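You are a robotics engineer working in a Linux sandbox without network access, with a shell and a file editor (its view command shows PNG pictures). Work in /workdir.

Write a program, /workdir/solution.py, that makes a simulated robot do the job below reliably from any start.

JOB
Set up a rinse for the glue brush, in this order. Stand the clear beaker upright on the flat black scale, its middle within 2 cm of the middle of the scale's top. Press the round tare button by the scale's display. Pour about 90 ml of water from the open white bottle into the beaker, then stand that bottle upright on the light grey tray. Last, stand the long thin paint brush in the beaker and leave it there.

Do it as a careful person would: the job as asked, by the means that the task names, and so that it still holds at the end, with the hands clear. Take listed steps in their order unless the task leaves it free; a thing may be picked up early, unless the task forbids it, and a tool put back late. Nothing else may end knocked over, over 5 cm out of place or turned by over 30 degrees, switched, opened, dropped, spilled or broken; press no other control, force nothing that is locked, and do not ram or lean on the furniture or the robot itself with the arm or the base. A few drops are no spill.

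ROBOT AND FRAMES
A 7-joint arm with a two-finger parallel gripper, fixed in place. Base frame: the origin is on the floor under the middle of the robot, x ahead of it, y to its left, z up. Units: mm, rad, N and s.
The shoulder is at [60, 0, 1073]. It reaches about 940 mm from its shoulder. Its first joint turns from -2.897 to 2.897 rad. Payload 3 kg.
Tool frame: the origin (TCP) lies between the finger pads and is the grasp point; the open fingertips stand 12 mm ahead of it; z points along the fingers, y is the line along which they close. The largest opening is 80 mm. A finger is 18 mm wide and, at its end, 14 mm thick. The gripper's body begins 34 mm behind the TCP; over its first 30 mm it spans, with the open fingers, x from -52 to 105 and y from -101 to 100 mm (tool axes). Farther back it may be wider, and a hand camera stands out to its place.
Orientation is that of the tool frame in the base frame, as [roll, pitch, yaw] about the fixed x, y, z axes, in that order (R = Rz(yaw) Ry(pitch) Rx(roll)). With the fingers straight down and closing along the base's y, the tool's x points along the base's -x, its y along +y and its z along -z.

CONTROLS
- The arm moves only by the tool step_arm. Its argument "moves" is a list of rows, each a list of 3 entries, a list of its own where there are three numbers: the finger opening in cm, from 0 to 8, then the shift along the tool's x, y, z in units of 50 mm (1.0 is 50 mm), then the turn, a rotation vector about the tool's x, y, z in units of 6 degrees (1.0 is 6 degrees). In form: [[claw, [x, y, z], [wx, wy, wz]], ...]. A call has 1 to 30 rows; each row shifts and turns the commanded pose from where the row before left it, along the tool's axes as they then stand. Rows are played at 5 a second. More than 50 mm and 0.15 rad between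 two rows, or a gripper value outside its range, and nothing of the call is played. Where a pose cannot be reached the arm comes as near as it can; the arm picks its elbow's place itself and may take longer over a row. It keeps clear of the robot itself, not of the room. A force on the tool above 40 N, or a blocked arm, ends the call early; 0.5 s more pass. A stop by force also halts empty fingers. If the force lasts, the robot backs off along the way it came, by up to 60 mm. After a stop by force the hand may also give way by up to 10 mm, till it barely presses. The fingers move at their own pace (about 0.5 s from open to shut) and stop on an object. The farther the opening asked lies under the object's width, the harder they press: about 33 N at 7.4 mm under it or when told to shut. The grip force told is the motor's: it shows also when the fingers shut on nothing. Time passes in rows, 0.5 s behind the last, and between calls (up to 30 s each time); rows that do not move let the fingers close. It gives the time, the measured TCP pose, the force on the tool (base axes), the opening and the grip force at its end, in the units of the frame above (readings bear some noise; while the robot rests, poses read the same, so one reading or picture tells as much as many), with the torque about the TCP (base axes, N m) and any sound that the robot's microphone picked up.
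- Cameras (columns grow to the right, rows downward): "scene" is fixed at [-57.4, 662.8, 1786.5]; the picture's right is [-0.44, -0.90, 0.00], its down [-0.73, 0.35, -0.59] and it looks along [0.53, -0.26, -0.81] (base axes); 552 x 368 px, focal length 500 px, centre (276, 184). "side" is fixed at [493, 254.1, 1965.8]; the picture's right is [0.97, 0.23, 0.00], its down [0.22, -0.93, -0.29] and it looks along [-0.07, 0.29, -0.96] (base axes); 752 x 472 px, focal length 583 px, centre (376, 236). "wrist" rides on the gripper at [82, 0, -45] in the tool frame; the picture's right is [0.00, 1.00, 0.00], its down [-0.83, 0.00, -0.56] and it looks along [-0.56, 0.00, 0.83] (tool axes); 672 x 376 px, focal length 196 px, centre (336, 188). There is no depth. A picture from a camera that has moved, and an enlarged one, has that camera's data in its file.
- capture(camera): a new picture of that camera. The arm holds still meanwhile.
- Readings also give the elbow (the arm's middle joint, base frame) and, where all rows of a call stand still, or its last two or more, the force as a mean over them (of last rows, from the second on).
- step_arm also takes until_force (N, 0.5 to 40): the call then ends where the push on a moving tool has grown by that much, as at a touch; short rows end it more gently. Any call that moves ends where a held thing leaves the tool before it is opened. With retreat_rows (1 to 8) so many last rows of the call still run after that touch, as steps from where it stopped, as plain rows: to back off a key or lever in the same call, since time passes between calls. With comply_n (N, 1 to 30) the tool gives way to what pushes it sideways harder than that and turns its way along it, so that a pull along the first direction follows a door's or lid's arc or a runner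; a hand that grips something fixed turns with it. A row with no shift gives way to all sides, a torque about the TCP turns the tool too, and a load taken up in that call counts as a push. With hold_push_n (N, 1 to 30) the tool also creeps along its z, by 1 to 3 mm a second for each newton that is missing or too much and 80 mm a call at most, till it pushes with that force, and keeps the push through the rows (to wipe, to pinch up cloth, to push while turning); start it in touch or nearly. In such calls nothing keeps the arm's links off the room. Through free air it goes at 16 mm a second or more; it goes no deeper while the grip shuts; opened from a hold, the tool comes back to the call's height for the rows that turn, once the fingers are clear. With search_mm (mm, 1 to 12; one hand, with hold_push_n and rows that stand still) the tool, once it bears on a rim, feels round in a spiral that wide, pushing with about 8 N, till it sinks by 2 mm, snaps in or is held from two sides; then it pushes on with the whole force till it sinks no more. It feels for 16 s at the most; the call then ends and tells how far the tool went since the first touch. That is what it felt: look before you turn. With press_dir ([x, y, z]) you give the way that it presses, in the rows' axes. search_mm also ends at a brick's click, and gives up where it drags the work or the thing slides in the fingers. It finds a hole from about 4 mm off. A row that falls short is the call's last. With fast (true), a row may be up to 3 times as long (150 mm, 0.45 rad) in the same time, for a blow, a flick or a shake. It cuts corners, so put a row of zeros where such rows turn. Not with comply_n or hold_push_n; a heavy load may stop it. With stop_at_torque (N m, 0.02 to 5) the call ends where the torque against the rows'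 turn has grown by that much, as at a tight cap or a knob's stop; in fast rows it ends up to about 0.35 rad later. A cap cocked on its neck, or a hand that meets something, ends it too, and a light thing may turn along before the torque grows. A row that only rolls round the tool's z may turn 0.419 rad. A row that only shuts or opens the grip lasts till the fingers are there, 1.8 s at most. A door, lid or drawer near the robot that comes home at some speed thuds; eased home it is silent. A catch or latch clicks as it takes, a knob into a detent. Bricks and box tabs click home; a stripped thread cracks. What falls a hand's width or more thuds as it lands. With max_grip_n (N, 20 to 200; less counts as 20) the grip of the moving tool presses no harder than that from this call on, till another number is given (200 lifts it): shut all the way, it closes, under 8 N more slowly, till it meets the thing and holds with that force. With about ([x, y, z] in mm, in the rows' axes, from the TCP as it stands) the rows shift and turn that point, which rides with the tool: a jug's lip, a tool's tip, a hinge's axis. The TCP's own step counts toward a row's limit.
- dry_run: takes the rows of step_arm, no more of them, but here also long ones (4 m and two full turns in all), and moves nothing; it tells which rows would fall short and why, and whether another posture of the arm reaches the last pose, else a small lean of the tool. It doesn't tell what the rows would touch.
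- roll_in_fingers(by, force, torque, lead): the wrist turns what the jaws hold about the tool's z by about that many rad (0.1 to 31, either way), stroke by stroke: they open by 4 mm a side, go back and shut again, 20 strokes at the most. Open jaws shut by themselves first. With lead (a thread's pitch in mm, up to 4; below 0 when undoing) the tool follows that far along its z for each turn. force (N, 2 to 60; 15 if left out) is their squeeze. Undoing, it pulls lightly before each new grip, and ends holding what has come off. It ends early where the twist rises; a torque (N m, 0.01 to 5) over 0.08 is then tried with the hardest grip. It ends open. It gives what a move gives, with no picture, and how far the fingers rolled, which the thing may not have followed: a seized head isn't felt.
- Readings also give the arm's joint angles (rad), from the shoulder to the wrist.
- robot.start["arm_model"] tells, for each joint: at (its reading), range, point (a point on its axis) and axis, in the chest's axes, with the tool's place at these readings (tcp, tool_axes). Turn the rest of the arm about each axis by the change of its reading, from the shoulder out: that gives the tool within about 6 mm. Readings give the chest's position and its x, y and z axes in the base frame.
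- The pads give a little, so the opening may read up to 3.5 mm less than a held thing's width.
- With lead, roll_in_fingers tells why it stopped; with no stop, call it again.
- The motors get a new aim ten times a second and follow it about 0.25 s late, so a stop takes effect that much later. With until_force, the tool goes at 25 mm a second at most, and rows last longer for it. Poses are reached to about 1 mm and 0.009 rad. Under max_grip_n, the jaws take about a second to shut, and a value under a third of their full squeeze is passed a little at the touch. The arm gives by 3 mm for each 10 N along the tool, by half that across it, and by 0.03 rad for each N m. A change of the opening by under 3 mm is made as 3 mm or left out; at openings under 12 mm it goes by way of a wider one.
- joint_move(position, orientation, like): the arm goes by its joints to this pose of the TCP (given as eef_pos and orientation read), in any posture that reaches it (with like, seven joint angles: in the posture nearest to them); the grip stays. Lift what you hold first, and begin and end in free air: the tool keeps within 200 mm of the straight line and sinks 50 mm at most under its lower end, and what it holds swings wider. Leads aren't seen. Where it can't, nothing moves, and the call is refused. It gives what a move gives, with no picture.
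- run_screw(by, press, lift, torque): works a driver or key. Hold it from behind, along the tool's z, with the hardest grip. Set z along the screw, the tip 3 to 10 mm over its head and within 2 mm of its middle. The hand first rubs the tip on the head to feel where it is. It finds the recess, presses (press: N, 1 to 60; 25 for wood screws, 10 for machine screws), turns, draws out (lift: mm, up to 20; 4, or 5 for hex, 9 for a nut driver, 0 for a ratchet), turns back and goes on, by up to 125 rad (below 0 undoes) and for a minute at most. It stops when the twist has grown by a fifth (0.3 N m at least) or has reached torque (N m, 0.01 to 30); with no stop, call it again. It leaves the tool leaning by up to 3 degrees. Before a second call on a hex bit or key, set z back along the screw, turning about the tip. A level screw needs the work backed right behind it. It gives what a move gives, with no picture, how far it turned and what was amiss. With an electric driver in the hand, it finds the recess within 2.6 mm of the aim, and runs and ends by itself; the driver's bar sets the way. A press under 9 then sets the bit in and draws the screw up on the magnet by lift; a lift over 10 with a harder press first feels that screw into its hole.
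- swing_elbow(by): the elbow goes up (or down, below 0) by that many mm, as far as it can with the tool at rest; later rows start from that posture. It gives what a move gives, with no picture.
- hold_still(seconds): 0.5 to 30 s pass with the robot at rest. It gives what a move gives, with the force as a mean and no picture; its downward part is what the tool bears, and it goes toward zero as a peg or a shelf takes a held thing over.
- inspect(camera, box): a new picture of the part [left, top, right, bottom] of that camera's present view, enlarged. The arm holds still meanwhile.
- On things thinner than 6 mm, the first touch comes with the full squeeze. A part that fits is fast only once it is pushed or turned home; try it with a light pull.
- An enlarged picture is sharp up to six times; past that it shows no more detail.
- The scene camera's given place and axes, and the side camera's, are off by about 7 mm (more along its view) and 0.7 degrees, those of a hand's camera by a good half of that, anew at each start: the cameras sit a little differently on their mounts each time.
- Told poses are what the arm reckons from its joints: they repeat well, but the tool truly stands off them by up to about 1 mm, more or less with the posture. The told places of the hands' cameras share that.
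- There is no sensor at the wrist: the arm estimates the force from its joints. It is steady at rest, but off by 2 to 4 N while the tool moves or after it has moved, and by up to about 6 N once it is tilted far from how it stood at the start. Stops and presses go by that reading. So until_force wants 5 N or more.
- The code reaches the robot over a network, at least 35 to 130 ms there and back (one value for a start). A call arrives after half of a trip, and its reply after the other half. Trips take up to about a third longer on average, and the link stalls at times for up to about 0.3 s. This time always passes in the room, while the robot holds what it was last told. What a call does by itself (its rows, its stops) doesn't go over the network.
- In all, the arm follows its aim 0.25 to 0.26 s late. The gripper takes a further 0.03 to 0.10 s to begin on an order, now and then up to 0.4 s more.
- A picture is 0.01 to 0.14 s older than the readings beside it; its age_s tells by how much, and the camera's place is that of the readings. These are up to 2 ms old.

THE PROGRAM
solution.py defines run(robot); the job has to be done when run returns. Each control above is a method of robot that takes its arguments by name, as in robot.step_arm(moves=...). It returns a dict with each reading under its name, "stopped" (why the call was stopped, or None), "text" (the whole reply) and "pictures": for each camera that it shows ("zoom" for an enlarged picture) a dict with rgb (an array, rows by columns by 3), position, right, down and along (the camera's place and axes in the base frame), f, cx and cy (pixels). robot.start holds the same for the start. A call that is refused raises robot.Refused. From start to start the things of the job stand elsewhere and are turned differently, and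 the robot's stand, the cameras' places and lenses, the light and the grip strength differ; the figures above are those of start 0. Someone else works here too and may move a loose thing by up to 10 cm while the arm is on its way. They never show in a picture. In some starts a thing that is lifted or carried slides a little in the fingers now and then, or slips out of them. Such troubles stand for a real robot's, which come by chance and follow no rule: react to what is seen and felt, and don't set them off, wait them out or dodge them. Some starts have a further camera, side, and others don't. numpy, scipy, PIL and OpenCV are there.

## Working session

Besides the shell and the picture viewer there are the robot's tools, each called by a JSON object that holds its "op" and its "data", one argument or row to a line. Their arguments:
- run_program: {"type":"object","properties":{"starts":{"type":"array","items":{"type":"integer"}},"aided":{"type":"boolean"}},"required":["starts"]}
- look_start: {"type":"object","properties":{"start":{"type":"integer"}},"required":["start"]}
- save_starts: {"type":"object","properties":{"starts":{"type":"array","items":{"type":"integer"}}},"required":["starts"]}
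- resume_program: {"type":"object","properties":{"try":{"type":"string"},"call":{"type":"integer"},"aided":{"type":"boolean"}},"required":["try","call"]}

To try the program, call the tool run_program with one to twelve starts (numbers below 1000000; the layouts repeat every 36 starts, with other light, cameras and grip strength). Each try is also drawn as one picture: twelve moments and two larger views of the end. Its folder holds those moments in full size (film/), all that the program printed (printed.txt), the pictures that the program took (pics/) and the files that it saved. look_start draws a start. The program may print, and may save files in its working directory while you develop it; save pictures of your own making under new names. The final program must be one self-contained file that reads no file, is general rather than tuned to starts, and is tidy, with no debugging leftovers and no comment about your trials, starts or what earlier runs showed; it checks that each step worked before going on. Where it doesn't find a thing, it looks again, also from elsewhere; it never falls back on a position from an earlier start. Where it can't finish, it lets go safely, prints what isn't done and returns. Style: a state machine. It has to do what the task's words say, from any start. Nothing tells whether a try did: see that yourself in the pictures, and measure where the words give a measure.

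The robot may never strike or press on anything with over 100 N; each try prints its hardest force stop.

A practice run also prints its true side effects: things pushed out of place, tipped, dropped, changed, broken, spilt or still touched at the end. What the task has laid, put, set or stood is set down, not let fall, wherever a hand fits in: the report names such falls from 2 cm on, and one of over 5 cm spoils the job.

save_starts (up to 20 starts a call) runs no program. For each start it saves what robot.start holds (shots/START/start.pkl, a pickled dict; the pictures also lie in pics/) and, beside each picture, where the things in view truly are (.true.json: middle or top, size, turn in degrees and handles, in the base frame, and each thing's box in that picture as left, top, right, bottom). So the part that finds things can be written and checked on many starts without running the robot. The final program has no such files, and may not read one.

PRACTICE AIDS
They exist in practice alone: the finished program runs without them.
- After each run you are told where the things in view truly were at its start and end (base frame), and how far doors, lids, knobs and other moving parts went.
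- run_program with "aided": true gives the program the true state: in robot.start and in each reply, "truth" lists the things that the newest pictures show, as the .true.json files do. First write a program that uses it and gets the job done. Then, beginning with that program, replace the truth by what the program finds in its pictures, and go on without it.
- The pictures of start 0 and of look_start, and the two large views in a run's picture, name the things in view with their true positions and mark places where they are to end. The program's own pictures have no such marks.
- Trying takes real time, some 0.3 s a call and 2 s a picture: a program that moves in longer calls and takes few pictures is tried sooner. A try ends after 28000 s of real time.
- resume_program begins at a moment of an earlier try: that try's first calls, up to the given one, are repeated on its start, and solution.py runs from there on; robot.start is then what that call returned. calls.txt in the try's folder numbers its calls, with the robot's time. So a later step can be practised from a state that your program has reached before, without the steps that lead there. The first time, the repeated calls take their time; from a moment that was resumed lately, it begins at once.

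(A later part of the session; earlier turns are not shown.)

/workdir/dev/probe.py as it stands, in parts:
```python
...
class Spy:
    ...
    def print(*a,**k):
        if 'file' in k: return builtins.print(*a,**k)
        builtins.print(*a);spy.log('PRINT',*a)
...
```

{"op": "run_program", "data": {
  "starts": [352902,157848,543484,822064,219655,69656,49291,386364,552472,353869,483621,199299]
}}

```text
start 352902: the program ran to its end; ended at 289 s after 273 calls; force stops 0; side effects: none; picture: runs/026_start352902/film.png
truly, at the start (base frame, mm): beaker middle [574.0, 511.0, 938.0], turned -11.0 degrees; bench scale middle [723.0, 352.0, 909.0], turned 2.0 degrees; bench scale tare button middle [781.0, 268.0, 919.0], slid to -0.0 (shut 0.0, open 2.0); rinse water bottle middle [526.0, 262.0, 974.0], turned 129.0 degrees; parts tray middle [133.0, 611.0, 905.0], turned -36.0 degrees; small paint brush middle [156.0, 439.0, 905.0], turned -45.0 degrees; red emergency stop button middle [320.0, 667.0, 965.0], slid to 0.0 (shut 0.0, open 6.0); main switch middle [369.0, 702.0, 954.0], turned to 90.0 degrees (shut 0.0, open 90.0); blue reset button middle [267.0, 727.0, 950.0], slid to -0.0 (shut 0.0, open 3.0); conveyor switch middle [326.0, 744.0, 954.0], turned to 0.0 degrees (shut 0.0, open 70.0); black camera button middle [232.0, 762.0, 950.0], slid to -0.0 (shut 0.0, open 3.0); cure time dial middle [558.0, 672.0, 1019.0], turned to 0.0 degrees (shut 0.0, open 110.0); transfer switch middle [284.0, 786.0, 954.0], turned to 0.0 degrees (shut 0.0, open 70.0); white gauge button middle [196.0, 798.0, 950.0], slid to -0.0 (shut 0.0, open 3.0); purple start button middle [622.0, 608.0, 1015.0], slid to -0.0 (shut 0.0, open 3.0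); glue dose dial middle [242.0, 829.0, 954.0], turned to 55.0 degrees (shut 0.0, open 110.0)
truly, at the end (base frame, mm): beaker middle [725.0, 346.0, 956.0], turned -31.0 degrees; bench scale middle [723.0, 352.0, 909.0], turned 2.0 degrees; bench scale tare button middle [781.0, 268.0, 919.0], slid to -0.0 (shut 0.0, open 2.0); rinse water bottle middle [132.0, 611.0, 981.0], turned -110.0 degrees; parts tray middle [133.0, 611.0, 905.0], turned -36.0 degrees; small paint brush middle [715.0, 381.0, 1018.0], turned -72.0 degrees; lid middle [551.0, 127.0, 908.0], turned -45.0 degrees; purple start button middle [622.0, 608.0, 1015.0], slid to -0.0 (shut 0.0, open 3.0); cure time dial middle [558.0, 672.0, 1019.0], turned to 0.0 degrees (shut 0.0, open 110.0)
truly, parts that move: bench scale tare button slides from 0 (shut) to 2 (open) mm: -0 at the start, -0 to 1.5 on the way, -0 at the end; red emergency stop button slides from 0 (shut) to 6 (open) mm: 0 at the start, 0 to 0 on the way, 0 at the end; main switch turns from 0 (shut) to 90 (open) degrees: 90 at the start, 90 to 90 on the way, 90 at the end; blue reset button slides from 0 (shut) to 3 (open) mm: -0 at the start, -0 to -0 on the way, -0 at the end; conveyor switch turns from 0 (shut) to 70 (open) degrees: 0 at the start, 0 to 0 on the way, 0 at the end; black camera button slides from 0 (shut) to 3 (open) mm: -0 at the start, -0 to -0 on the way, -0 at the end; cure time dial turns from 0 (shut) to 110 (open) degrees: 0 at the start, 0 to 0 on the way, 0 at the end; transfer switch turns from 0 (shut) to 70 (open) degrees: 0 at the start, 0 to 0 on the way, 0 at the end
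poured 91.5 g
all done

start 157848: the program ran to its end; ended at 330 s after 292 calls; force stops 0; side effects: none; picture: runs/026_start157848/film.png
truly, at the start (base frame, mm): beaker middle [414.0, 406.0, 938.0], turned 112.0 degrees; bench scale middle [615.0, 366.0, 909.0], turned -61.0 degrees; bench scale tare button middle [567.0, 276.0, 919.0], slid to -0.0 (shut 0.0, open 2.0); rinse water bottle middle [321.0, 474.0, 974.0], turned 54.0 degrees; parts tray middle [228.0, 625.0, 905.0], turned 161.0 degrees; small paint brush middle [13.0, 663.0, 905.0], turned 127.0 degrees; lid middle [516.0, 163.0, 908.0], turned -45.0 degrees; purple start button middle [587.0, 643.0, 1015.0], slid to -0.0 (shut 0.0, open 3.0)
truly, at the end (base frame, mm): beaker middle [616.0, 365.0, 956.0], turned 72.0 degrees; bench scale middle [615.0, 366.0, 909.0], turned -61.0 degrees; bench scale tare button middle [567.0, 276.0, 919.0], slid to -0.0 (shut 0.0, open 2.0); rinse water bottle middle [227.0, 625.0, 981.0], turned 115.0 degrees; parts tray middle [228.0, 625.0, 905.0], turned 161.0 degrees; small paint brush middle [594.0, 393.0, 1018.0], turned -53.0 degrees; lid middle [516.0, 163.0, 908.0], turned -45.0 degrees; purple start button middle [587.0, 643.0, 1015.0], slid to -0.0 (shut 0.0, open 3.0); cure time dial middle [523.0, 707.0, 1019.0], turned to 0.0 degrees (shut 0.0, open 110.0); curing drawer middle [548.0, 668.0, 927.0], slid to 0.0 (shut 0.0, open 115.0)
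truly, parts that move: bench scale tare button slides from 0 (shut) to 2 (open) mm: -0 at the start, -0 to 1.6 on the way, -0 at the end; purple start button slides from 0 (shut) to 3 (open) mm: -0 at the start, -0 to -0 on the way, -0 at the end; cure time dial turns from 0 (shut) to 110 (open) degrees: 0 at the start, 0 to 0 on the way, 0 at the end; red emergency stop button slides from 0 (shut) to 6 (open) mm: 0 at the start, 0 to 0 on the way, 0 at the end; main switch turns from 0 (shut) to 90 (open) degrees: 90 at the start, 90 to 90 on the way, 90 at the end; curing drawer slides from 0 (shut) to 115 (open) mm: 0 at the start, 0 to 0 on the way, 0 at the end; conveyor switch turns from 0 (shut) to 70 (open) degrees: 0 at the start, 0 to 0 on the way, 0 at the end; blue reset button slides from 0 (shut) to 3 (open) mm: -0 at the start, -0 to -0 on the way, -0 at the end
take_beaker: the tray isn't where it was
poured 89.8 g
all done

start 543484: the program ran to its end; ended at 283 s after 262 calls; force stops 0; side effects: none; picture: runs/026_start543484/film.png
truly, at the start (base frame, mm): beaker middle [377.0, 667.0, 938.0], turned -1.0 degrees; bench scale middle [569.0, 402.0, 909.0], turned -46.0 degrees; bench scale tare button middle [545.0, 303.0, 919.0], slid to -0.0 (shut 0.0, open 2.0); rinse water bottle middle [482.0, 225.0, 974.0], turned 12.0 degrees; parts tray middle [181.0, 404.0, 905.0], turned 34.0 degrees; small paint brush middle [87.0, 605.0, 905.0], turned 64.0 degrees
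truly, at the end (base frame, mm): beaker middle [570.0, 403.0, 956.0], turned -11.0 degrees; bench scale middle [569.0, 402.0, 909.0], turned -46.0 degrees; bench scale tare button middle [545.0, 303.0, 919.0], slid to -0.0 (shut 0.0, open 2.0); rinse water bottle middle [181.0, 405.0, 981.0], turned 62.0 degrees; parts tray middle [181.0, 404.0, 905.0], turned 34.0 degrees; small paint brush middle [540.0, 423.0, 1018.0], turned -35.0 degrees; purple start button middle [552.0, 608.0, 1015.0], slid to -0.0 (shut 0.0, open 3.0); cure time dial middle [488.0, 672.0, 1019.0], turned to 0.0 degrees (shut 0.0, open 110.0); lid middle [481.0, 127.0, 908.0], turned -45.0 degrees; curing drawer middle [513.0, 633.0, 927.0], slid to 0.0 (shut 0.0, open 115.0)
truly, parts that move: bench scale tare button slides from 0 (shut) to 2 (open) mm: -0 at the start, -0 to 1.5 on the way, -0 at the end; cure time dial turns from 0 (shut) to 110 (open) degrees: 0 at the start, 0 to 0 on the way, 0 at the end; purple start button slides from 0 (shut) to 3 (open) mm: -0 at the start, -0 to -0 on the way, -0 at the end; red emergency stop button slides from 0 (shut) to 6 (open) mm: 0 at the start, 0 to 0 on the way, 0 at the end; main switch turns from 0 (shut) to 90 (open) degrees: 90 at the start, 90 to 90 on the way, 90 at the end; curing drawer slides from 0 (shut) to 115 (open) mm: 0 at the start, 0 to 0 on the way, 0 at the end; conveyor switch turns from 0 (shut) to 70 (open) degrees: 0 at the start, 0 to 0 on the way, 0 at the end; blue reset button slides from 0 (shut) to 3 (open) mm: -0 at the start, -0 to -0 on the way, -0 at the end
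poured 90.7 g
all done

start 822064: the program ran to its end; ended at 348 s after 332 calls; force stops 0; side effects: none; picture: runs/026_start822064/film.png
truly, at the start (base frame, mm): beaker middle [582.0, 453.0, 938.0], turned -14.0 degrees; bench scale middle [702.0, 291.0, 909.0], turned -62.0 degrees; bench scale tare button middle [653.0, 201.0, 919.0], slid to -0.0 (shut 0.0, open 2.0); rinse water bottle middle [433.0, 252.0, 974.0], turned -142.0 degrees; parts tray middle [185.0, 484.0, 905.0], turned 95.0 degrees; small paint brush middle [71.0, 644.0, 905.0], turned 0.0 degrees; red emergency stop button middle [320.0, 667.0, 965.0], slid to 0.0 (shut 0.0, open 6.0); blue reset button middle [267.0, 727.0, 950.0], slid to -0.0 (shut 0.0, open 3.0); main switch middle [369.0, 701.0, 954.0], turned to 90.0 degrees (shut 0.0, open 90.0); conveyor switch middle [327.0, 744.0, 954.0], turned to 0.0 degrees (shut 0.0, open 70.0); black camera button middle [232.0, 762.0, 950.0], slid to -0.0 (shut 0.0, open 3.0)
truly, at the end (base frame, mm): beaker middle [706.0, 284.0, 956.0], turned -33.0 degrees; bench scale middle [702.0, 291.0, 909.0], turned -62.0 degrees; bench scale tare button middle [653.0, 201.0, 919.0], slid to -0.0 (shut 0.0, open 2.0); rinse water bottle middle [183.0, 484.0, 981.0], turned -93.0 degrees; parts tray middle [185.0, 484.0, 905.0], turned 95.0 degrees; small paint brush middle [688.0, 315.0, 1018.0], turned -59.0 degrees; lid middle [552.0, 127.0, 908.0], turned -45.0 degrees; purple start button middle [622.0, 608.0, 1015.0], slid to -0.0 (shut 0.0, open 3.0)
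truly, parts that move: bench scale tare button slides from 0 (shut) to 2 (open) mm: -0 at the start, -0 to 1.5 on the way, -0 at the end; red emergency stop button slides from 0 (shut) to 6 (open) mm: 0 at the start, 0 to 0 on the way, 0 at the end; blue reset button slides from 0 (shut) to 3 (open) mm: -0 at the start, -0 to -0 on the way, -0 at the end; main switch turns from 0 (shut) to 90 (open) degrees: 90 at the start, 90 to 90 on the way, 90 at the end; conveyor switch turns from 0 (shut) to 70 (open) degrees: 0 at the start, 0 to 0 on the way, 0 at the end; black camera button slides from 0 (shut) to 3 (open) mm: -0 at the start, -0 to -0 on the way, -0 at the end; purple start button slides from 0 (shut) to 3 (open) mm: -0 at the start, -0 to -0 on the way, -0 at the end; cure time dial turns from 0 (shut) to 110 (open) degrees: 0 at the start, 0 to 0 on the way, 0 at the end
poured 91.5 g
place_brush: the arm stopped short (stopped in row 3: the held thing left the tool; the commanded pose is now the measured one)
check: the hand can't get a view from above
all done

start 219655: the program ran to its end; ended at 310 s after 290 calls; force stops 0; side effects: none; picture: runs/026_start219655/film.png
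truly, at the start (base frame, mm): beaker middle [464.0, 503.0, 938.0], turned 22.0 degrees; bench scale middle [662.0, 317.0, 909.0], turned -32.0 degrees; bench scale tare button middle [663.0, 215.0, 919.0], slid to -0.0 (shut 0.0, open 2.0); rinse water bottle middle [364.0, 190.0, 974.0], turned 3.0 degrees; parts tray middle [215.0, 537.0, 905.0], turned 83.0 degrees; small paint brush middle [247.0, 370.0, 905.0], turned -160.0 degrees; lid middle [516.0, 92.0, 908.0], turned -45.0 degrees
truly, at the end (base frame, mm): beaker middle [662.0, 318.0, 956.0], turned -7.0 degrees; bench scale middle [662.0, 317.0, 909.0], turned -32.0 degrees; bench scale tare button middle [663.0, 215.0, 919.0], slid to -0.0 (shut 0.0, open 2.0); rinse water bottle middle [214.0, 537.0, 981.0], turned 103.0 degrees; parts tray middle [215.0, 537.0, 905.0], turned 83.0 degrees; small paint brush middle [657.0, 354.0, 1018.0], turned -80.0 degrees; lid middle [516.0, 92.0, 908.0], turned -45.0 degrees; purple start button middle [587.0, 573.0, 1015.0], slid to -0.0 (shut 0.0, open 3.0); cure time dial middle [523.0, 636.0, 1019.0], turned to 0.0 degrees (shut 0.0, open 110.0); curing drawer middle [548.0, 598.0, 927.0], slid to 0.0 (shut 0.0, open 115.0)
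truly, parts that move: bench scale tare button slides from 0 (shut) to 2 (open) mm: -0 at the start, -0 to 1.4 on the way, -0 at the end; purple start button slides from 0 (shut) to 3 (open) mm: -0 at the start, -0 to -0 on the way, -0 at the end; cure time dial turns from 0 (shut) to 110 (open) degrees: 0 at the start, 0 to 0 on the way, 0 at the end; curing drawer slides from 0 (shut) to 115 (open) mm: 0 at the start, 0 to 0 on the way, 0 at the end; red emergency stop button slides from 0 (shut) to 6 (open) mm: 0 at the start, 0 to 0 on the way, 0 at the end; main switch turns from 0 (shut) to 90 (open) degrees: 90 at the start, 90 to 90 on the way, 90 at the end; conveyor switch turns from 0 (shut) to 70 (open) degrees: 0 at the start, 0 to 0 on the way, 0 at the end; blue reset button slides from 0 (shut) to 3 (open) mm: -0 at the start, -0 to -0 on the way, -0 at the end
poured 90.9 g
take_brush: the brush isn't where it was
all done

start 69656: the program ran to its end; ended at 365 s after 361 calls; force stops 0; side effects: none; picture: runs/026_start69656/film.png
truly, at the start (base frame, mm): beaker middle [520.0, 507.0, 938.0], turned -138.0 degrees; bench scale middle [770.0, 306.0, 909.0], turned -57.0 degrees; bench scale tare button middle [728.0, 213.0, 919.0], slid to -0.0 (shut 0.0, open 2.0); rinse water bottle middle [521.0, 134.0, 974.0], turned -124.0 degrees; parts tray middle [236.0, 593.0, 905.0], turned 24.0 degrees; small paint brush middle [354.0, 466.0, 905.0], turned -134.0 degrees; red emergency stop button middle [356.0, 631.0, 965.0], slid to 0.0 (shut 0.0, open 6.0); blue reset button middle [303.0, 692.0, 950.0], slid to -0.0 (shut 0.0, open 3.0); main switch middle [404.0, 666.0, 954.0], turned to 90.0 degrees (shut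 0.0, open 90.0); conveyor switch middle [362.0, 709.0, 954.0], turned to 0.0 degrees (shut 0.0, open 70.0); black camera button middle [267.0, 727.0, 950.0], slid to -0.0 (shut 0.0, open 3.0); transfer switch middle [320.0, 751.0, 954.0], turned to 0.0 degrees (shut 0.0, open 70.0); white gauge button middle [232.0, 762.0, 950.0], slid to -0.0 (shut 0.0, open 3.0); cure time dial middle [594.0, 636.0, 1019.0], turned to 0.0 degrees (shut 0.0, open 110.0); glue dose dial middle [277.0, 793.0, 954.0], turned to 55.0 degrees (shut 0.0, open 110.0)
truly, at the end (base frame, mm): beaker middle [770.0, 306.0, 956.0], turned -159.0 degrees; bench scale middle [770.0, 306.0, 909.0], turned -57.0 degrees; bench scale tare button middle [728.0, 213.0, 919.0], slid to -0.0 (shut 0.0, open 2.0); rinse water bottle middle [238.0, 592.0, 981.0], turned -94.0 degrees; parts tray middle [236.0, 593.0, 905.0], turned 24.0 degrees; small paint brush middle [801.0, 288.0, 1018.0], turned 150.0 degrees; lid middle [587.0, 92.0, 908.0], turned -45.0 degrees; purple start button middle [658.0, 573.0, 1015.0], slid to -0.0 (shut 0.0, open 3.0); cure time dial middle [594.0, 636.0, 1019.0], turned to 0.0 degrees (shut 0.0, open 110.0)
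truly, parts that move: bench scale tare button slides from 0 (shut) to 2 (open) mm: -0 at the start, -0 to 1.4 on the way, -0 at the end; red emergency stop button slides from 0 (shut) to 6 (open) mm: 0 at the start, 0 to 0 on the way, 0 at the end; blue reset button slides from 0 (shut) to 3 (open) mm: -0 at the start, -0 to -0 on the way, -0 at the end; main switch turns from 0 (shut) to 90 (open) degrees: 90 at the start, 90 to 90 on the way, 90 at the end; conveyor switch turns from 0 (shut) to 70 (open) degrees: 0 at the start, 0 to 0 on the way, 0 at the end; black camera button slides from 0 (shut) to 3 (open) mm: -0 at the start, -0 to -0 on the way, -0 at the end; transfer switch turns from 0 (shut) to 70 (open) degrees: 0 at the start, 0 to 0 on the way, 0 at the end; white gauge button slides from 0 (shut) to 3 (open) mm: -0 at the start, -0 to -0 on the way, -0 at the end
tare: the brush isn't where it was
poured 91.2 g
all done

start 49291: the program ran to its end; ended at 290 s after 281 calls; force stops 0; side effects: none; picture: runs/026_start49291/film.png
truly, at the start (base frame, mm): beaker middle [320.0, 506.0, 938.0], turned 140.0 degrees; bench scale middle [675.0, 340.0, 909.0], turned -5.0 degrees; bench scale tare button middle [722.0, 250.0, 919.0], slid to -0.0 (shut 0.0, open 2.0); rinse water bottle middle [374.0, 292.0, 974.0], turned -123.0 degrees; parts tray middle [228.0, 443.0, 905.0], turned 152.0 degrees; small paint brush middle [129.0, 522.0, 905.0], turned -125.0 degrees; lid middle [481.0, 127.0, 908.0], turned -45.0 degrees; purple start button middle [552.0, 608.0, 1015.0], slid to -0.0 (shut 0.0, open 3.0); cure time dial middle [488.0, 672.0, 1019.0], turned to 0.0 degrees (shut 0.0, open 110.0)
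truly, at the end (base frame, mm): beaker middle [675.0, 344.0, 956.0], turned 90.0 degrees; bench scale middle [675.0, 340.0, 909.0], turned -5.0 degrees; bench scale tare button middle [722.0, 250.0, 919.0], slid to -0.0 (shut 0.0, open 2.0); rinse water bottle middle [226.0, 444.0, 980.0], turned -130.0 degrees; parts tray middle [228.0, 443.0, 905.0], turned 152.0 degrees; small paint brush middle [691.0, 312.0, 1018.0], turned 119.0 degrees; lid middle [481.0, 127.0, 908.0], turned -45.0 degrees; purple start button middle [552.0, 608.0, 1015.0], slid to -0.0 (shut 0.0, open 3.0); cure time dial middle [488.0, 672.0, 1019.0], turned to 0.0 degrees (shut 0.0, open 110.0)
truly, parts that move: bench scale tare button slides from 0 (shut) to 2 (open) mm: -0 at the start, -0 to 1.4 on the way, -0 at the end; purple start button slides from 0 (shut) to 3 (open) mm: -0 at the start, -0 to -0 on the way, -0 at the end; cure time dial turns from 0 (shut) to 110 (open) degrees: 0 at the start, 0 to 0 on the way, 0 at the end; curing drawer slides from 0 (shut) to 115 (open) mm: 0 at the start, 0 to 0 on the way, 0 at the end; red emergency stop button slides from 0 (shut) to 6 (open) mm: 0 at the start, 0 to 0 on the way, 0 at the end; main switch turns from 0 (shut) to 90 (open) degrees: 90 at the start, 90 to 90 on the way, 90 at the end; conveyor switch turns from 0 (shut) to 70 (open) degrees: 0 at the start, 0 to 0 on the way, 0 at the end; blue reset button slides from 0 (shut) to 3 (open) mm: -0 at the start, -0 to -0 on the way, -0 at the end
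poured 91.1 g
all done

start 386364: the program ran to its end; ended at 323 s after 293 calls; force stops 0; side effects: none; picture: runs/026_start386364/film.png
truly, at the start (base frame, mm): beaker middle [469.0, 553.0, 938.0], turned -53.0 degrees; bench scale middle [708.0, 359.0, 909.0], turned -24.0 degrees; bench scale tare button middle [723.0, 258.0, 919.0], slid to -0.0 (shut 0.0, open 2.0); rinse water bottle middle [441.0, 327.0, 974.0], turned 89.0 degrees; parts tray middle [401.0, 479.0, 905.0], turned 142.0 degrees; small paint brush middle [279.0, 455.0, 905.0], turned -48.0 degrees; lid middle [622.0, 128.0, 908.0], turned -45.0 degrees
truly, at the end (base frame, mm): beaker middle [711.0, 359.0, 956.0], turned -93.0 degrees; bench scale middle [708.0, 359.0, 909.0], turned -24.0 degrees; bench scale tare button middle [723.0, 258.0, 919.0], slid to -0.0 (shut 0.0, open 2.0); rinse water bottle middle [401.0, 478.0, 981.0], turned 129.0 degrees; parts tray middle [401.0, 479.0, 905.0], turned 142.0 degrees; small paint brush middle [693.0, 390.0, 1018.0], turned -60.0 degrees; lid middle [622.0, 128.0, 908.0], turned -45.0 degrees; purple start button middle [693.0, 608.0, 1015.0], slid to -0.0 (shut 0.0, open 3.0); cure time dial middle [629.0, 672.0, 1019.0], turned to 0.0 degrees (shut 0.0, open 110.0)
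truly, parts that move: bench scale tare button slides from 0 (shut) to 2 (open) mm: -0 at the start, -0 to 1.5 on the way, -0 at the end; purple start button slides from 0 (shut) to 3 (open) mm: -0 at the start, -0 to -0 on the way, -0 at the end; cure time dial turns from 0 (shut) to 110 (open) degrees: 0 at the start, 0 to 0 on the way, 0 at the end; red emergency stop button slides from 0 (shut) to 6 (open) mm: 0 at the start, 0 to 0 on the way, 0 at the end; main switch turns from 0 (shut) to 90 (open) degrees: 90 at the start, 90 to 90 on the way, 90 at the end; blue reset button slides from 0 (shut) to 3 (open) mm: -0 at the start, -0 to -0 on the way, -0 at the end; conveyor switch turns from 0 (shut) to 70 (open) degrees: 0 at the start, 0 to 0 on the way, 0 at the end; black camera button slides from 0 (shut) to 3 (open) mm: -0 at the start, -0 to -0 on the way, -0 at the end
poured 90.1 g
take_brush: the brush isn't where it was
all done

start 552472: the program ran to its end; ended at 583 s after 536 calls; force stops 0; side effects: none; picture: runs/026_start552472/film.png
truly, at the start (base frame, mm): beaker middle [441.0, 468.0, 938.0], turned 1.0 degrees; bench scale middle [672.0, 371.0, 909.0], turned -4.0 degrees; bench scale tare button middle [721.0, 281.0, 919.0], slid to -0.0 (shut 0.0, open 2.0); rinse water bottle middle [350.0, 343.0, 974.0], turned 13.0 degrees; parts tray middle [166.0, 612.0, 905.0], turned -61.0 degrees; small paint brush middle [268.0, 484.0, 905.0], turned -165.0 degrees; red emergency stop button middle [320.0, 667.0, 965.0], slid to 0.0 (shut 0.0, open 6.0)
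truly, at the end (base frame, mm): beaker middle [671.0, 371.0, 956.0], turned 20.0 degrees; bench scale middle [672.0, 371.0, 909.0], turned -3.0 degrees; bench scale tare button middle [721.0, 281.0, 919.0], slid to -0.0 (shut 0.0, open 2.0); rinse water bottle middle [176.0, 616.0, 980.0], turned 60.0 degrees; parts tray middle [167.0, 613.0, 905.0], turned -61.0 degrees; small paint brush middle [691.0, 341.0, 1018.0], turned 122.0 degrees; lid middle [552.0, 127.0, 908.0], turned -45.0 degrees; purple start button middle [622.0, 608.0, 1015.0], slid to -0.0 (shut 0.0, open 3.0); cure time dial middle [559.0, 672.0, 1019.0], turned to 0.0 degrees (shut 0.0, open 110.0); curing drawer middle [584.0, 633.0, 927.0], slid to 0.0 (shut 0.0, open 115.0)
truly, parts that move: bench scale tare button slides from 0 (shut) to 2 (open) mm: -0 at the start, -0 to 1.5 on the way, -0 at the end; red emergency stop button slides from 0 (shut) to 6 (open) mm: 0 at the start, 0 to 0 on the way, 0 at the end; purple start button slides from 0 (shut) to 3 (open) mm: -0 at the start, -0 to -0 on the way, -0 at the end; cure time dial turns from 0 (shut) to 110 (open) degrees: 0 at the start, 0 to 0 on the way, 0 at the end; curing drawer slides from 0 (shut) to 115 (open) mm: 0 at the start, 0 to 0 on the way, 0 at the end; main switch turns from 0 (shut) to 90 (open) degrees: 90 at the start, 90 to 90 on the way, 90 at the end; blue reset button slides from 0 (shut) to 3 (open) mm: -0 at the start, -0 to -0 on the way, -0 at the end; conveyor switch turns from 0 (shut) to 70 (open) degrees: 0 at the start, 0 to 0 on the way, 0 at the end
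take_beaker: the beaker isn't where it was
poured 88.5 g
take_bottle: the tray isn't where it was
take_bottle: the tray isn't where it was
take_bottle: the tray isn't where it was
all done

start 353869: the program ran to its end; ended at 352 s after 369 calls; force stops 0; side effects: none; picture: runs/026_start353869/film.png
truly, at the start (base frame, mm): beaker middle [426.0, -160.0, 938.0], turned 159.0 degrees; bench scale middle [705.0, -224.0, 909.0], turned -51.0 degrees; bench scale tare button middle [672.0, -321.0, 919.0], slid to -0.0 (shut 0.0, open 2.0); rinse water bottle middle [469.0, 153.0, 974.0], turned 89.0 degrees; parts tray middle [475.0, 362.0, 905.0], turned 14.0 degrees; small paint brush middle [370.0, 200.0, 905.0], turned -90.0 degrees; lid middle [430.0, -300.0, 908.0], turned -90.0 degrees
truly, at the end (base frame, mm): beaker middle [705.0, -224.0, 956.0], turned 129.0 degrees; bench scale middle [705.0, -224.0, 909.0], turned -51.0 degrees; bench scale tare button middle [672.0, -321.0, 919.0], slid to -0.0 (shut 0.0, open 2.0); rinse water bottle middle [475.0, 363.0, 981.0], turned 119.0 degrees; parts tray middle [475.0, 362.0, 905.0], turned 14.0 degrees; small paint brush middle [718.0, -190.0, 1018.0], turned -110.0 degrees; purple start button middle [820.0, -10.0, 1015.0], slid to -0.0 (shut 0.0, open 3.0); lid middle [430.0, -300.0, 908.0], turned -90.0 degrees; cure time dial middle [820.0, 80.0, 1019.0], turned to 0.0 degrees (shut 0.0, open 110.0); curing drawer middle [810.0, 35.0, 927.0], slid to 0.0 (shut 0.0, open 115.0)
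truly, parts that move: bench scale tare button slides from 0 (shut) to 2 (open) mm: -0 at the start, -0 to 1.5 on the way, -0 at the end; purple start button slides from 0 (shut) to 3 (open) mm: -0 at the start, -0 to -0 on the way, -0 at the end; cure time dial turns from 0 (shut) to 110 (open) degrees: 0 at the start, 0 to 0 on the way, 0 at the end; curing drawer slides from 0 (shut) to 115 (open) mm: 0 at the start, 0 to 0 on the way, 0 at the end; red emergency stop button slides from 0 (shut) to 6 (open) mm: 0 at the start, 0 to 0 on the way, 0 at the end; main switch turns from 0 (shut) to 90 (open) degrees: 90 at the start, 90 to 90 on the way, 90 at the end; conveyor switch turns from 0 (shut) to 70 (open) degrees: 0 at the start, 0 to 0 on the way, 0 at the end; blue reset button slides from 0 (shut) to 3 (open) mm: -0 at the start, -0 to -0 on the way, -0 at the end
poured 88.7 g
all done

start 483621: the program ran to its end; ended at 287 s after 278 calls; force stops 0; side effects: none; picture: runs/026_start483621/film.png
truly, at the start (base frame, mm): beaker middle [478.0, 652.0, 938.0], turned -157.0 degrees; bench scale middle [610.0, 387.0, 909.0], turned -64.0 degrees; bench scale tare button middle [558.0, 299.0, 919.0], slid to -0.0 (shut 0.0, open 2.0); rinse water bottle middle [435.0, 278.0, 974.0], turned -11.0 degrees; parts tray middle [288.0, 634.0, 905.0], turned -26.0 degrees; small paint brush middle [252.0, 450.0, 905.0], turned 117.0 degrees; lid middle [552.0, 198.0, 908.0], turned -45.0 degrees
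truly, at the end (base frame, mm): beaker middle [610.0, 388.0, 956.0], turned 163.0 degrees; bench scale middle [610.0, 387.0, 909.0], turned -64.0 degrees; bench scale tare button middle [558.0, 299.0, 919.0], slid to -0.0 (shut 0.0, open 2.0); rinse water bottle middle [288.0, 634.0, 981.0], turned 59.0 degrees; parts tray middle [288.0, 634.0, 905.0], turned -26.0 degrees; small paint brush middle [640.0, 370.0, 1018.0], turned 151.0 degrees; lid middle [552.0, 198.0, 908.0], turned -45.0 degrees; purple start button middle [622.0, 679.0, 1015.0], slid to -0.0 (shut 0.0, open 3.0); cure time dial middle [559.0, 742.0, 1019.0], turned to 0.0 degrees (shut 0.0, open 110.0)
truly, parts that move: bench scale tare button slides from 0 (shut) to 2 (open) mm: -0 at the start, -0 to 1.5 on the way, -0 at the end; purple start button slides from 0 (shut) to 3 (open) mm: -0 at the start, -0 to -0 on the way, -0 at the end; cure time dial turns from 0 (shut) to 110 (open) degrees: 0 at the start, 0 to 0 on the way, 0 at the end; curing drawer slides from 0 (shut) to 115 (open) mm: 0 at the start, 0 to 0 on the way, 0 at the end; red emergency stop button slides from 0 (shut) to 6 (open) mm: 0 at the start, 0 to 0 on the way, 0 at the end; main switch turns from 0 (shut) to 90 (open) degrees: 90 at the start, 90 to 90 on the way, 90 at the end; blue reset button slides from 0 (shut) to 3 (open) mm: -0 at the start, -0 to -0 on the way, -0 at the end; conveyor switch turns from 0 (shut) to 70 (open) degrees: 0 at the start, 0 to 0 on the way, 0 at the end
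poured 89.3 g
all done

start 199299: the program ran to its end; ended at 294 s after 274 calls; force stops 0; side effects: none; picture: runs/026_start199299/film.png
truly, at the start (base frame, mm): beaker middle [432.0, 622.0, 938.0], turned 54.0 degrees; bench scale middle [663.0, 419.0, 909.0], turned 3.0 degrees; bench scale tare button middle [723.0, 336.0, 919.0], slid to -0.0 (shut 0.0, open 2.0); rinse water bottle middle [346.0, 419.0, 974.0], turned -162.0 degrees; parts tray middle [250.0, 538.0, 905.0], turned -62.0 degrees; small paint brush middle [39.0, 585.0, 905.0], turned 155.0 degrees; red emergency stop button middle [320.0, 667.0, 965.0], slid to 0.0 (shut 0.0, open 6.0); blue reset button middle [267.0, 727.0, 950.0], slid to -0.0 (shut 0.0, open 3.0)
truly, at the end (base frame, mm): beaker middle [664.0, 419.0, 956.0], turned 74.0 degrees; bench scale middle [663.0, 419.0, 909.0], turned 3.0 degrees; bench scale tare button middle [723.0, 336.0, 919.0], slid to -0.0 (shut 0.0, open 2.0); rinse water bottle middle [252.0, 537.0, 981.0], turned -135.0 degrees; parts tray middle [250.0, 538.0, 905.0], turned -62.0 degrees; small paint brush middle [687.0, 391.0, 1018.0], turned 128.0 degrees; purple start button middle [622.0, 608.0, 1015.0], slid to -0.0 (shut 0.0, open 3.0); lid middle [551.0, 127.0, 908.0], turned -45.0 degrees; cure time dial middle [558.0, 672.0, 1019.0], turned to 0.0 degrees (shut 0.0, open 110.0); curing drawer middle [583.0, 633.0, 927.0], slid to 0.0 (shut 0.0, open 115.0)
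truly, parts that move: bench scale tare button slides from 0 (shut) to 2 (open) mm: -0 at the start, -0 to 1.5 on the way, -0 at the end; red emergency stop button slides from 0 (shut) to 6 (open) mm: 0 at the start, 0 to 0 on the way, 0 at the end; blue reset button slides from 0 (shut) to 3 (open) mm: -0 at the start, -0 to -0 on the way, -0 at the end; purple start button slides from 0 (shut) to 3 (open) mm: -0 at the start, -0 to -0 on the way, -0 at the end; cure time dial turns from 0 (shut) to 110 (open) degrees: 0 at the start, 0 to 0 on the way, 0 at the end; curing drawer slides from 0 (shut) to 115 (open) mm: 0 at the start, 0 to 0 on the way, 0 at the end; main switch turns from 0 (shut) to 90 (open) degrees: 90 at the start, 90 to 90 on the way, 90 at the end; conveyor switch turns from 0 (shut) to 70 (open) degrees: 0 at the start, 0 to 0 on the way, 0 at the end
poured 91.9 g
all done
```

View /workdir/runs/026_start552472/film.png

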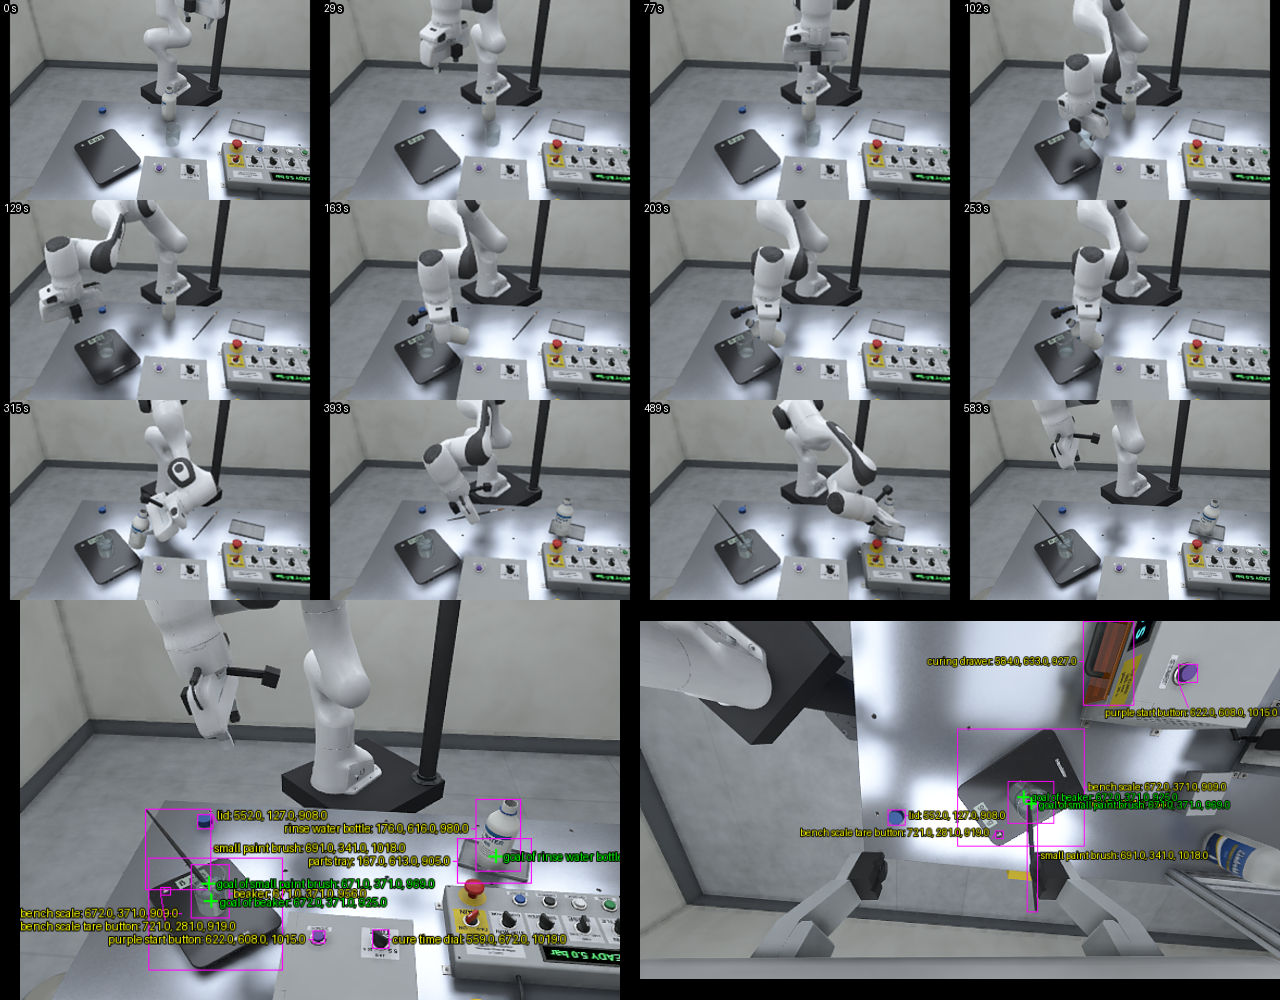

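```bash
cd /workdir; ls runs/026_start552472 runs/026_start552472/film; ls runs/026_start552472/pics | wc -l;  ls runs/026_start552472/pics | tail -8; awk '{printf "%s:%s ", $1, substr($4,1,4)} END{print ""}' runs/026_start552472/calls.txt | tr ' ' '\n' | grep join | tr '\n' ' '
```

```text
runs/026_start552472:
calls.txt
film
film.png
pics
printed.txt
solution.py

runs/026_start552472/film:
00_0s.png
01_29s.png
02_77s.png
03_102s.png
04_129s.png
05_163s.png
06_203s.png
07_253s.png
08_315s.png
09_393s.png
10_489s.png
11_583s.png
514
569_wrist.json
569_wrist.png
573_wrist.json
573_wrist.png
576_wrist.json
576_wrist.png
579_wrist.json
579_wrist.png
1:join 4:join 7:join 10:join 13:join 16:join 19:join 29:join 32:join 35:join 38:join 67:join 82:join 349:join 368:join 425:join 428:join 431:join 434:join 437:join 440:join 443:join 453:join 456:join 459:join 462:join 472:join 475:join 478:join 481:join 491:join 494:join 497:join 500:join 519:join 522:join 525:join 528:join 531:join 534:join 
```

```bash
cd /workdir && md5sum solution.py dev/final_a.py && wc -l solution.py && ls runs | tail -15 && ls runs/026_start552472 runs/026_start552472/film && cat runs/026_start552472/printed.txt
```

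```text
54a4bd6a7018f0387b1b74f3fa4e8417  solution.py
54a4bd6a7018f0387b1b74f3fa4e8417  dev/final_a.py
1685 solution.py
025_start69
025_start70
025_start71
026_start157848
026_start199299
026_start219655
026_start352902
026_start353869
026_start386364
026_start483621
026_start49291
026_start543484
026_start552472
026_start69656
026_start822064
runs/026_start552472:
calls.txt
film
film.png
pics
printed.txt
solution.py

runs/026_start552472/film:
00_0s.png
01_29s.png
02_77s.png
03_102s.png
04_129s.png
05_163s.png
06_203s.png
07_253s.png
08_315s.png
09_393s.png
10_489s.png
11_583s.png
take_beaker: the beaker isn't where it was
poured 88.5 g
take_bottle: the tray isn't where it was
take_bottle: the tray isn't where it was
take_bottle: the tray isn't where it was
all done
```

```bash
cd /workdir && python - <<'E'
import glob
from PIL import Image, ImageDraw
ds=sorted(glob.glob('runs/026_start*'))
ims=[]
for d in ds:
    f=sorted(glob.glob(d+'/film/11_*.png'))[0]
    im=Image.open(f).convert('RGB'); print(d,im.size,f.split('/')[-1])
    im=im.resize((480,int(480*im.size[1]/im.size[0])))
    ImageDraw.Draw(im).text((4,4),d[-12:],fill=(255,0,0))
    ims.append(im)
w,h=ims[0].size
S=Image.new('RGB',(w*4,h*3))
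for i,im in enumerate(ims): S.paste(im,((i%4)*w,(i//4)*h))
S.save('dev/out.png')
E
ls runs/026_start552472/pics | tail -30; tail -80 runs/026_start552472/calls.txt
```

```text
runs/026_start157848 (640, 400) 11_330s.png
runs/026_start199299 (640, 400) 11_294s.png
runs/026_start219655 (640, 400) 11_310s.png
runs/026_start352902 (640, 400) 11_289s.png
runs/026_start353869 (640, 400) 11_352s.png
runs/026_start386364 (640, 400) 11_323s.png
runs/026_start483621 (640, 400) 11_287s.png
runs/026_start49291 (640, 400) 11_290s.png
runs/026_start543484 (640, 400) 11_283s.png
runs/026_start552472 (640, 400) 11_583s.png
runs/026_start69656 (640, 400) 11_365s.png
runs/026_start822064 (640, 400) 11_348s.png
537_wrist.json
537_wrist.png
540_wrist.json
540_wrist.png
543_wrist.json
543_wrist.png
545_wrist.json
545_wrist.png
547_wrist.json
547_wrist.png
549_wrist.json
549_wrist.png
553_wrist.json
553_wrist.png
555_wrist.json
555_wrist.png
559_wrist.json
559_wrist.png
563_wrist.json
563_wrist.png
566_wrist.json
566_wrist.png
569_wrist.json
569_wrist.png
573_wrist.json
573_wrist.png
576_wrist.json
576_wrist.png
579_wrist.json
579_wrist.png
457 469.8 s step_arm
458 469.9 s capture
459 472.1 s joint_move
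460 473.1 s step_arm
461 473.1 s capture
462 478.8 s joint_move
463 480.5 s step_arm
464 480.5 s capture
465 482.1 s step_arm
466 482.2 s capture
467 485.6 s step_arm
468 485.6 s capture
469 488.6 s step_arm
470 488.6 s capture
471 491.1 s step_arm
472 494.9 s joint_move
473 495.9 s step_arm
474 495.9 s capture
475 498.2 s joint_move
476 499.1 s step_arm
477 499.2 s capture
478 501.5 s joint_move
479 502.4 s step_arm
480 502.5 s capture
481 507.3 s joint_move
482 509.0 s step_arm
483 509.1 s capture
484 510.7 s step_arm
485 510.8 s capture
486 514.2 s step_arm
487 514.2 s capture
488 517.0 s step_arm
489 517.1 s capture
490 519.4 s step_arm
491 523.2 s joint_move
492 524.2 s step_arm
493 524.2 s capture
494 526.6 s joint_move
495 527.5 s step_arm
496 527.6 s capture
497 529.9 s joint_move
498 530.8 s step_arm
499 530.9 s capture
500 535.2 s joint_move
501 536.1 s step_arm
502 536.2 s capture
503 537.8 s step_arm
504 537.9 s capture
505 541.3 s step_arm
506 541.3 s capture
507 544.2 s step_arm
508 544.3 s capture
509 546.1 s step_arm
510 547.5 s step_arm
511 547.5 s capture
512 548.8 s step_arm
513 548.9 s capture
514 554.5 s step_arm
515 555.7 s step_arm
516 557.4 s step_arm
517 557.5 s capture
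518 559.5 s step_arm
519 563.3 s joint_move
520 564.3 s step_arm
521 564.3 s capture
522 566.6 s joint_move
523 567.6 s step_arm
524 567.6 s capture
525 569.9 s joint_move
526 570.9 s step_arm
527 570.9 s capture
528 575.0 s joint_move
529 575.9 s step_arm
530 576.0 s capture
531 578.3 s joint_move
532 579.2 s step_arm
533 579.3 s capture
534 581.5 s joint_move
535 582.5 s step_arm
536 582.5 s capture
```

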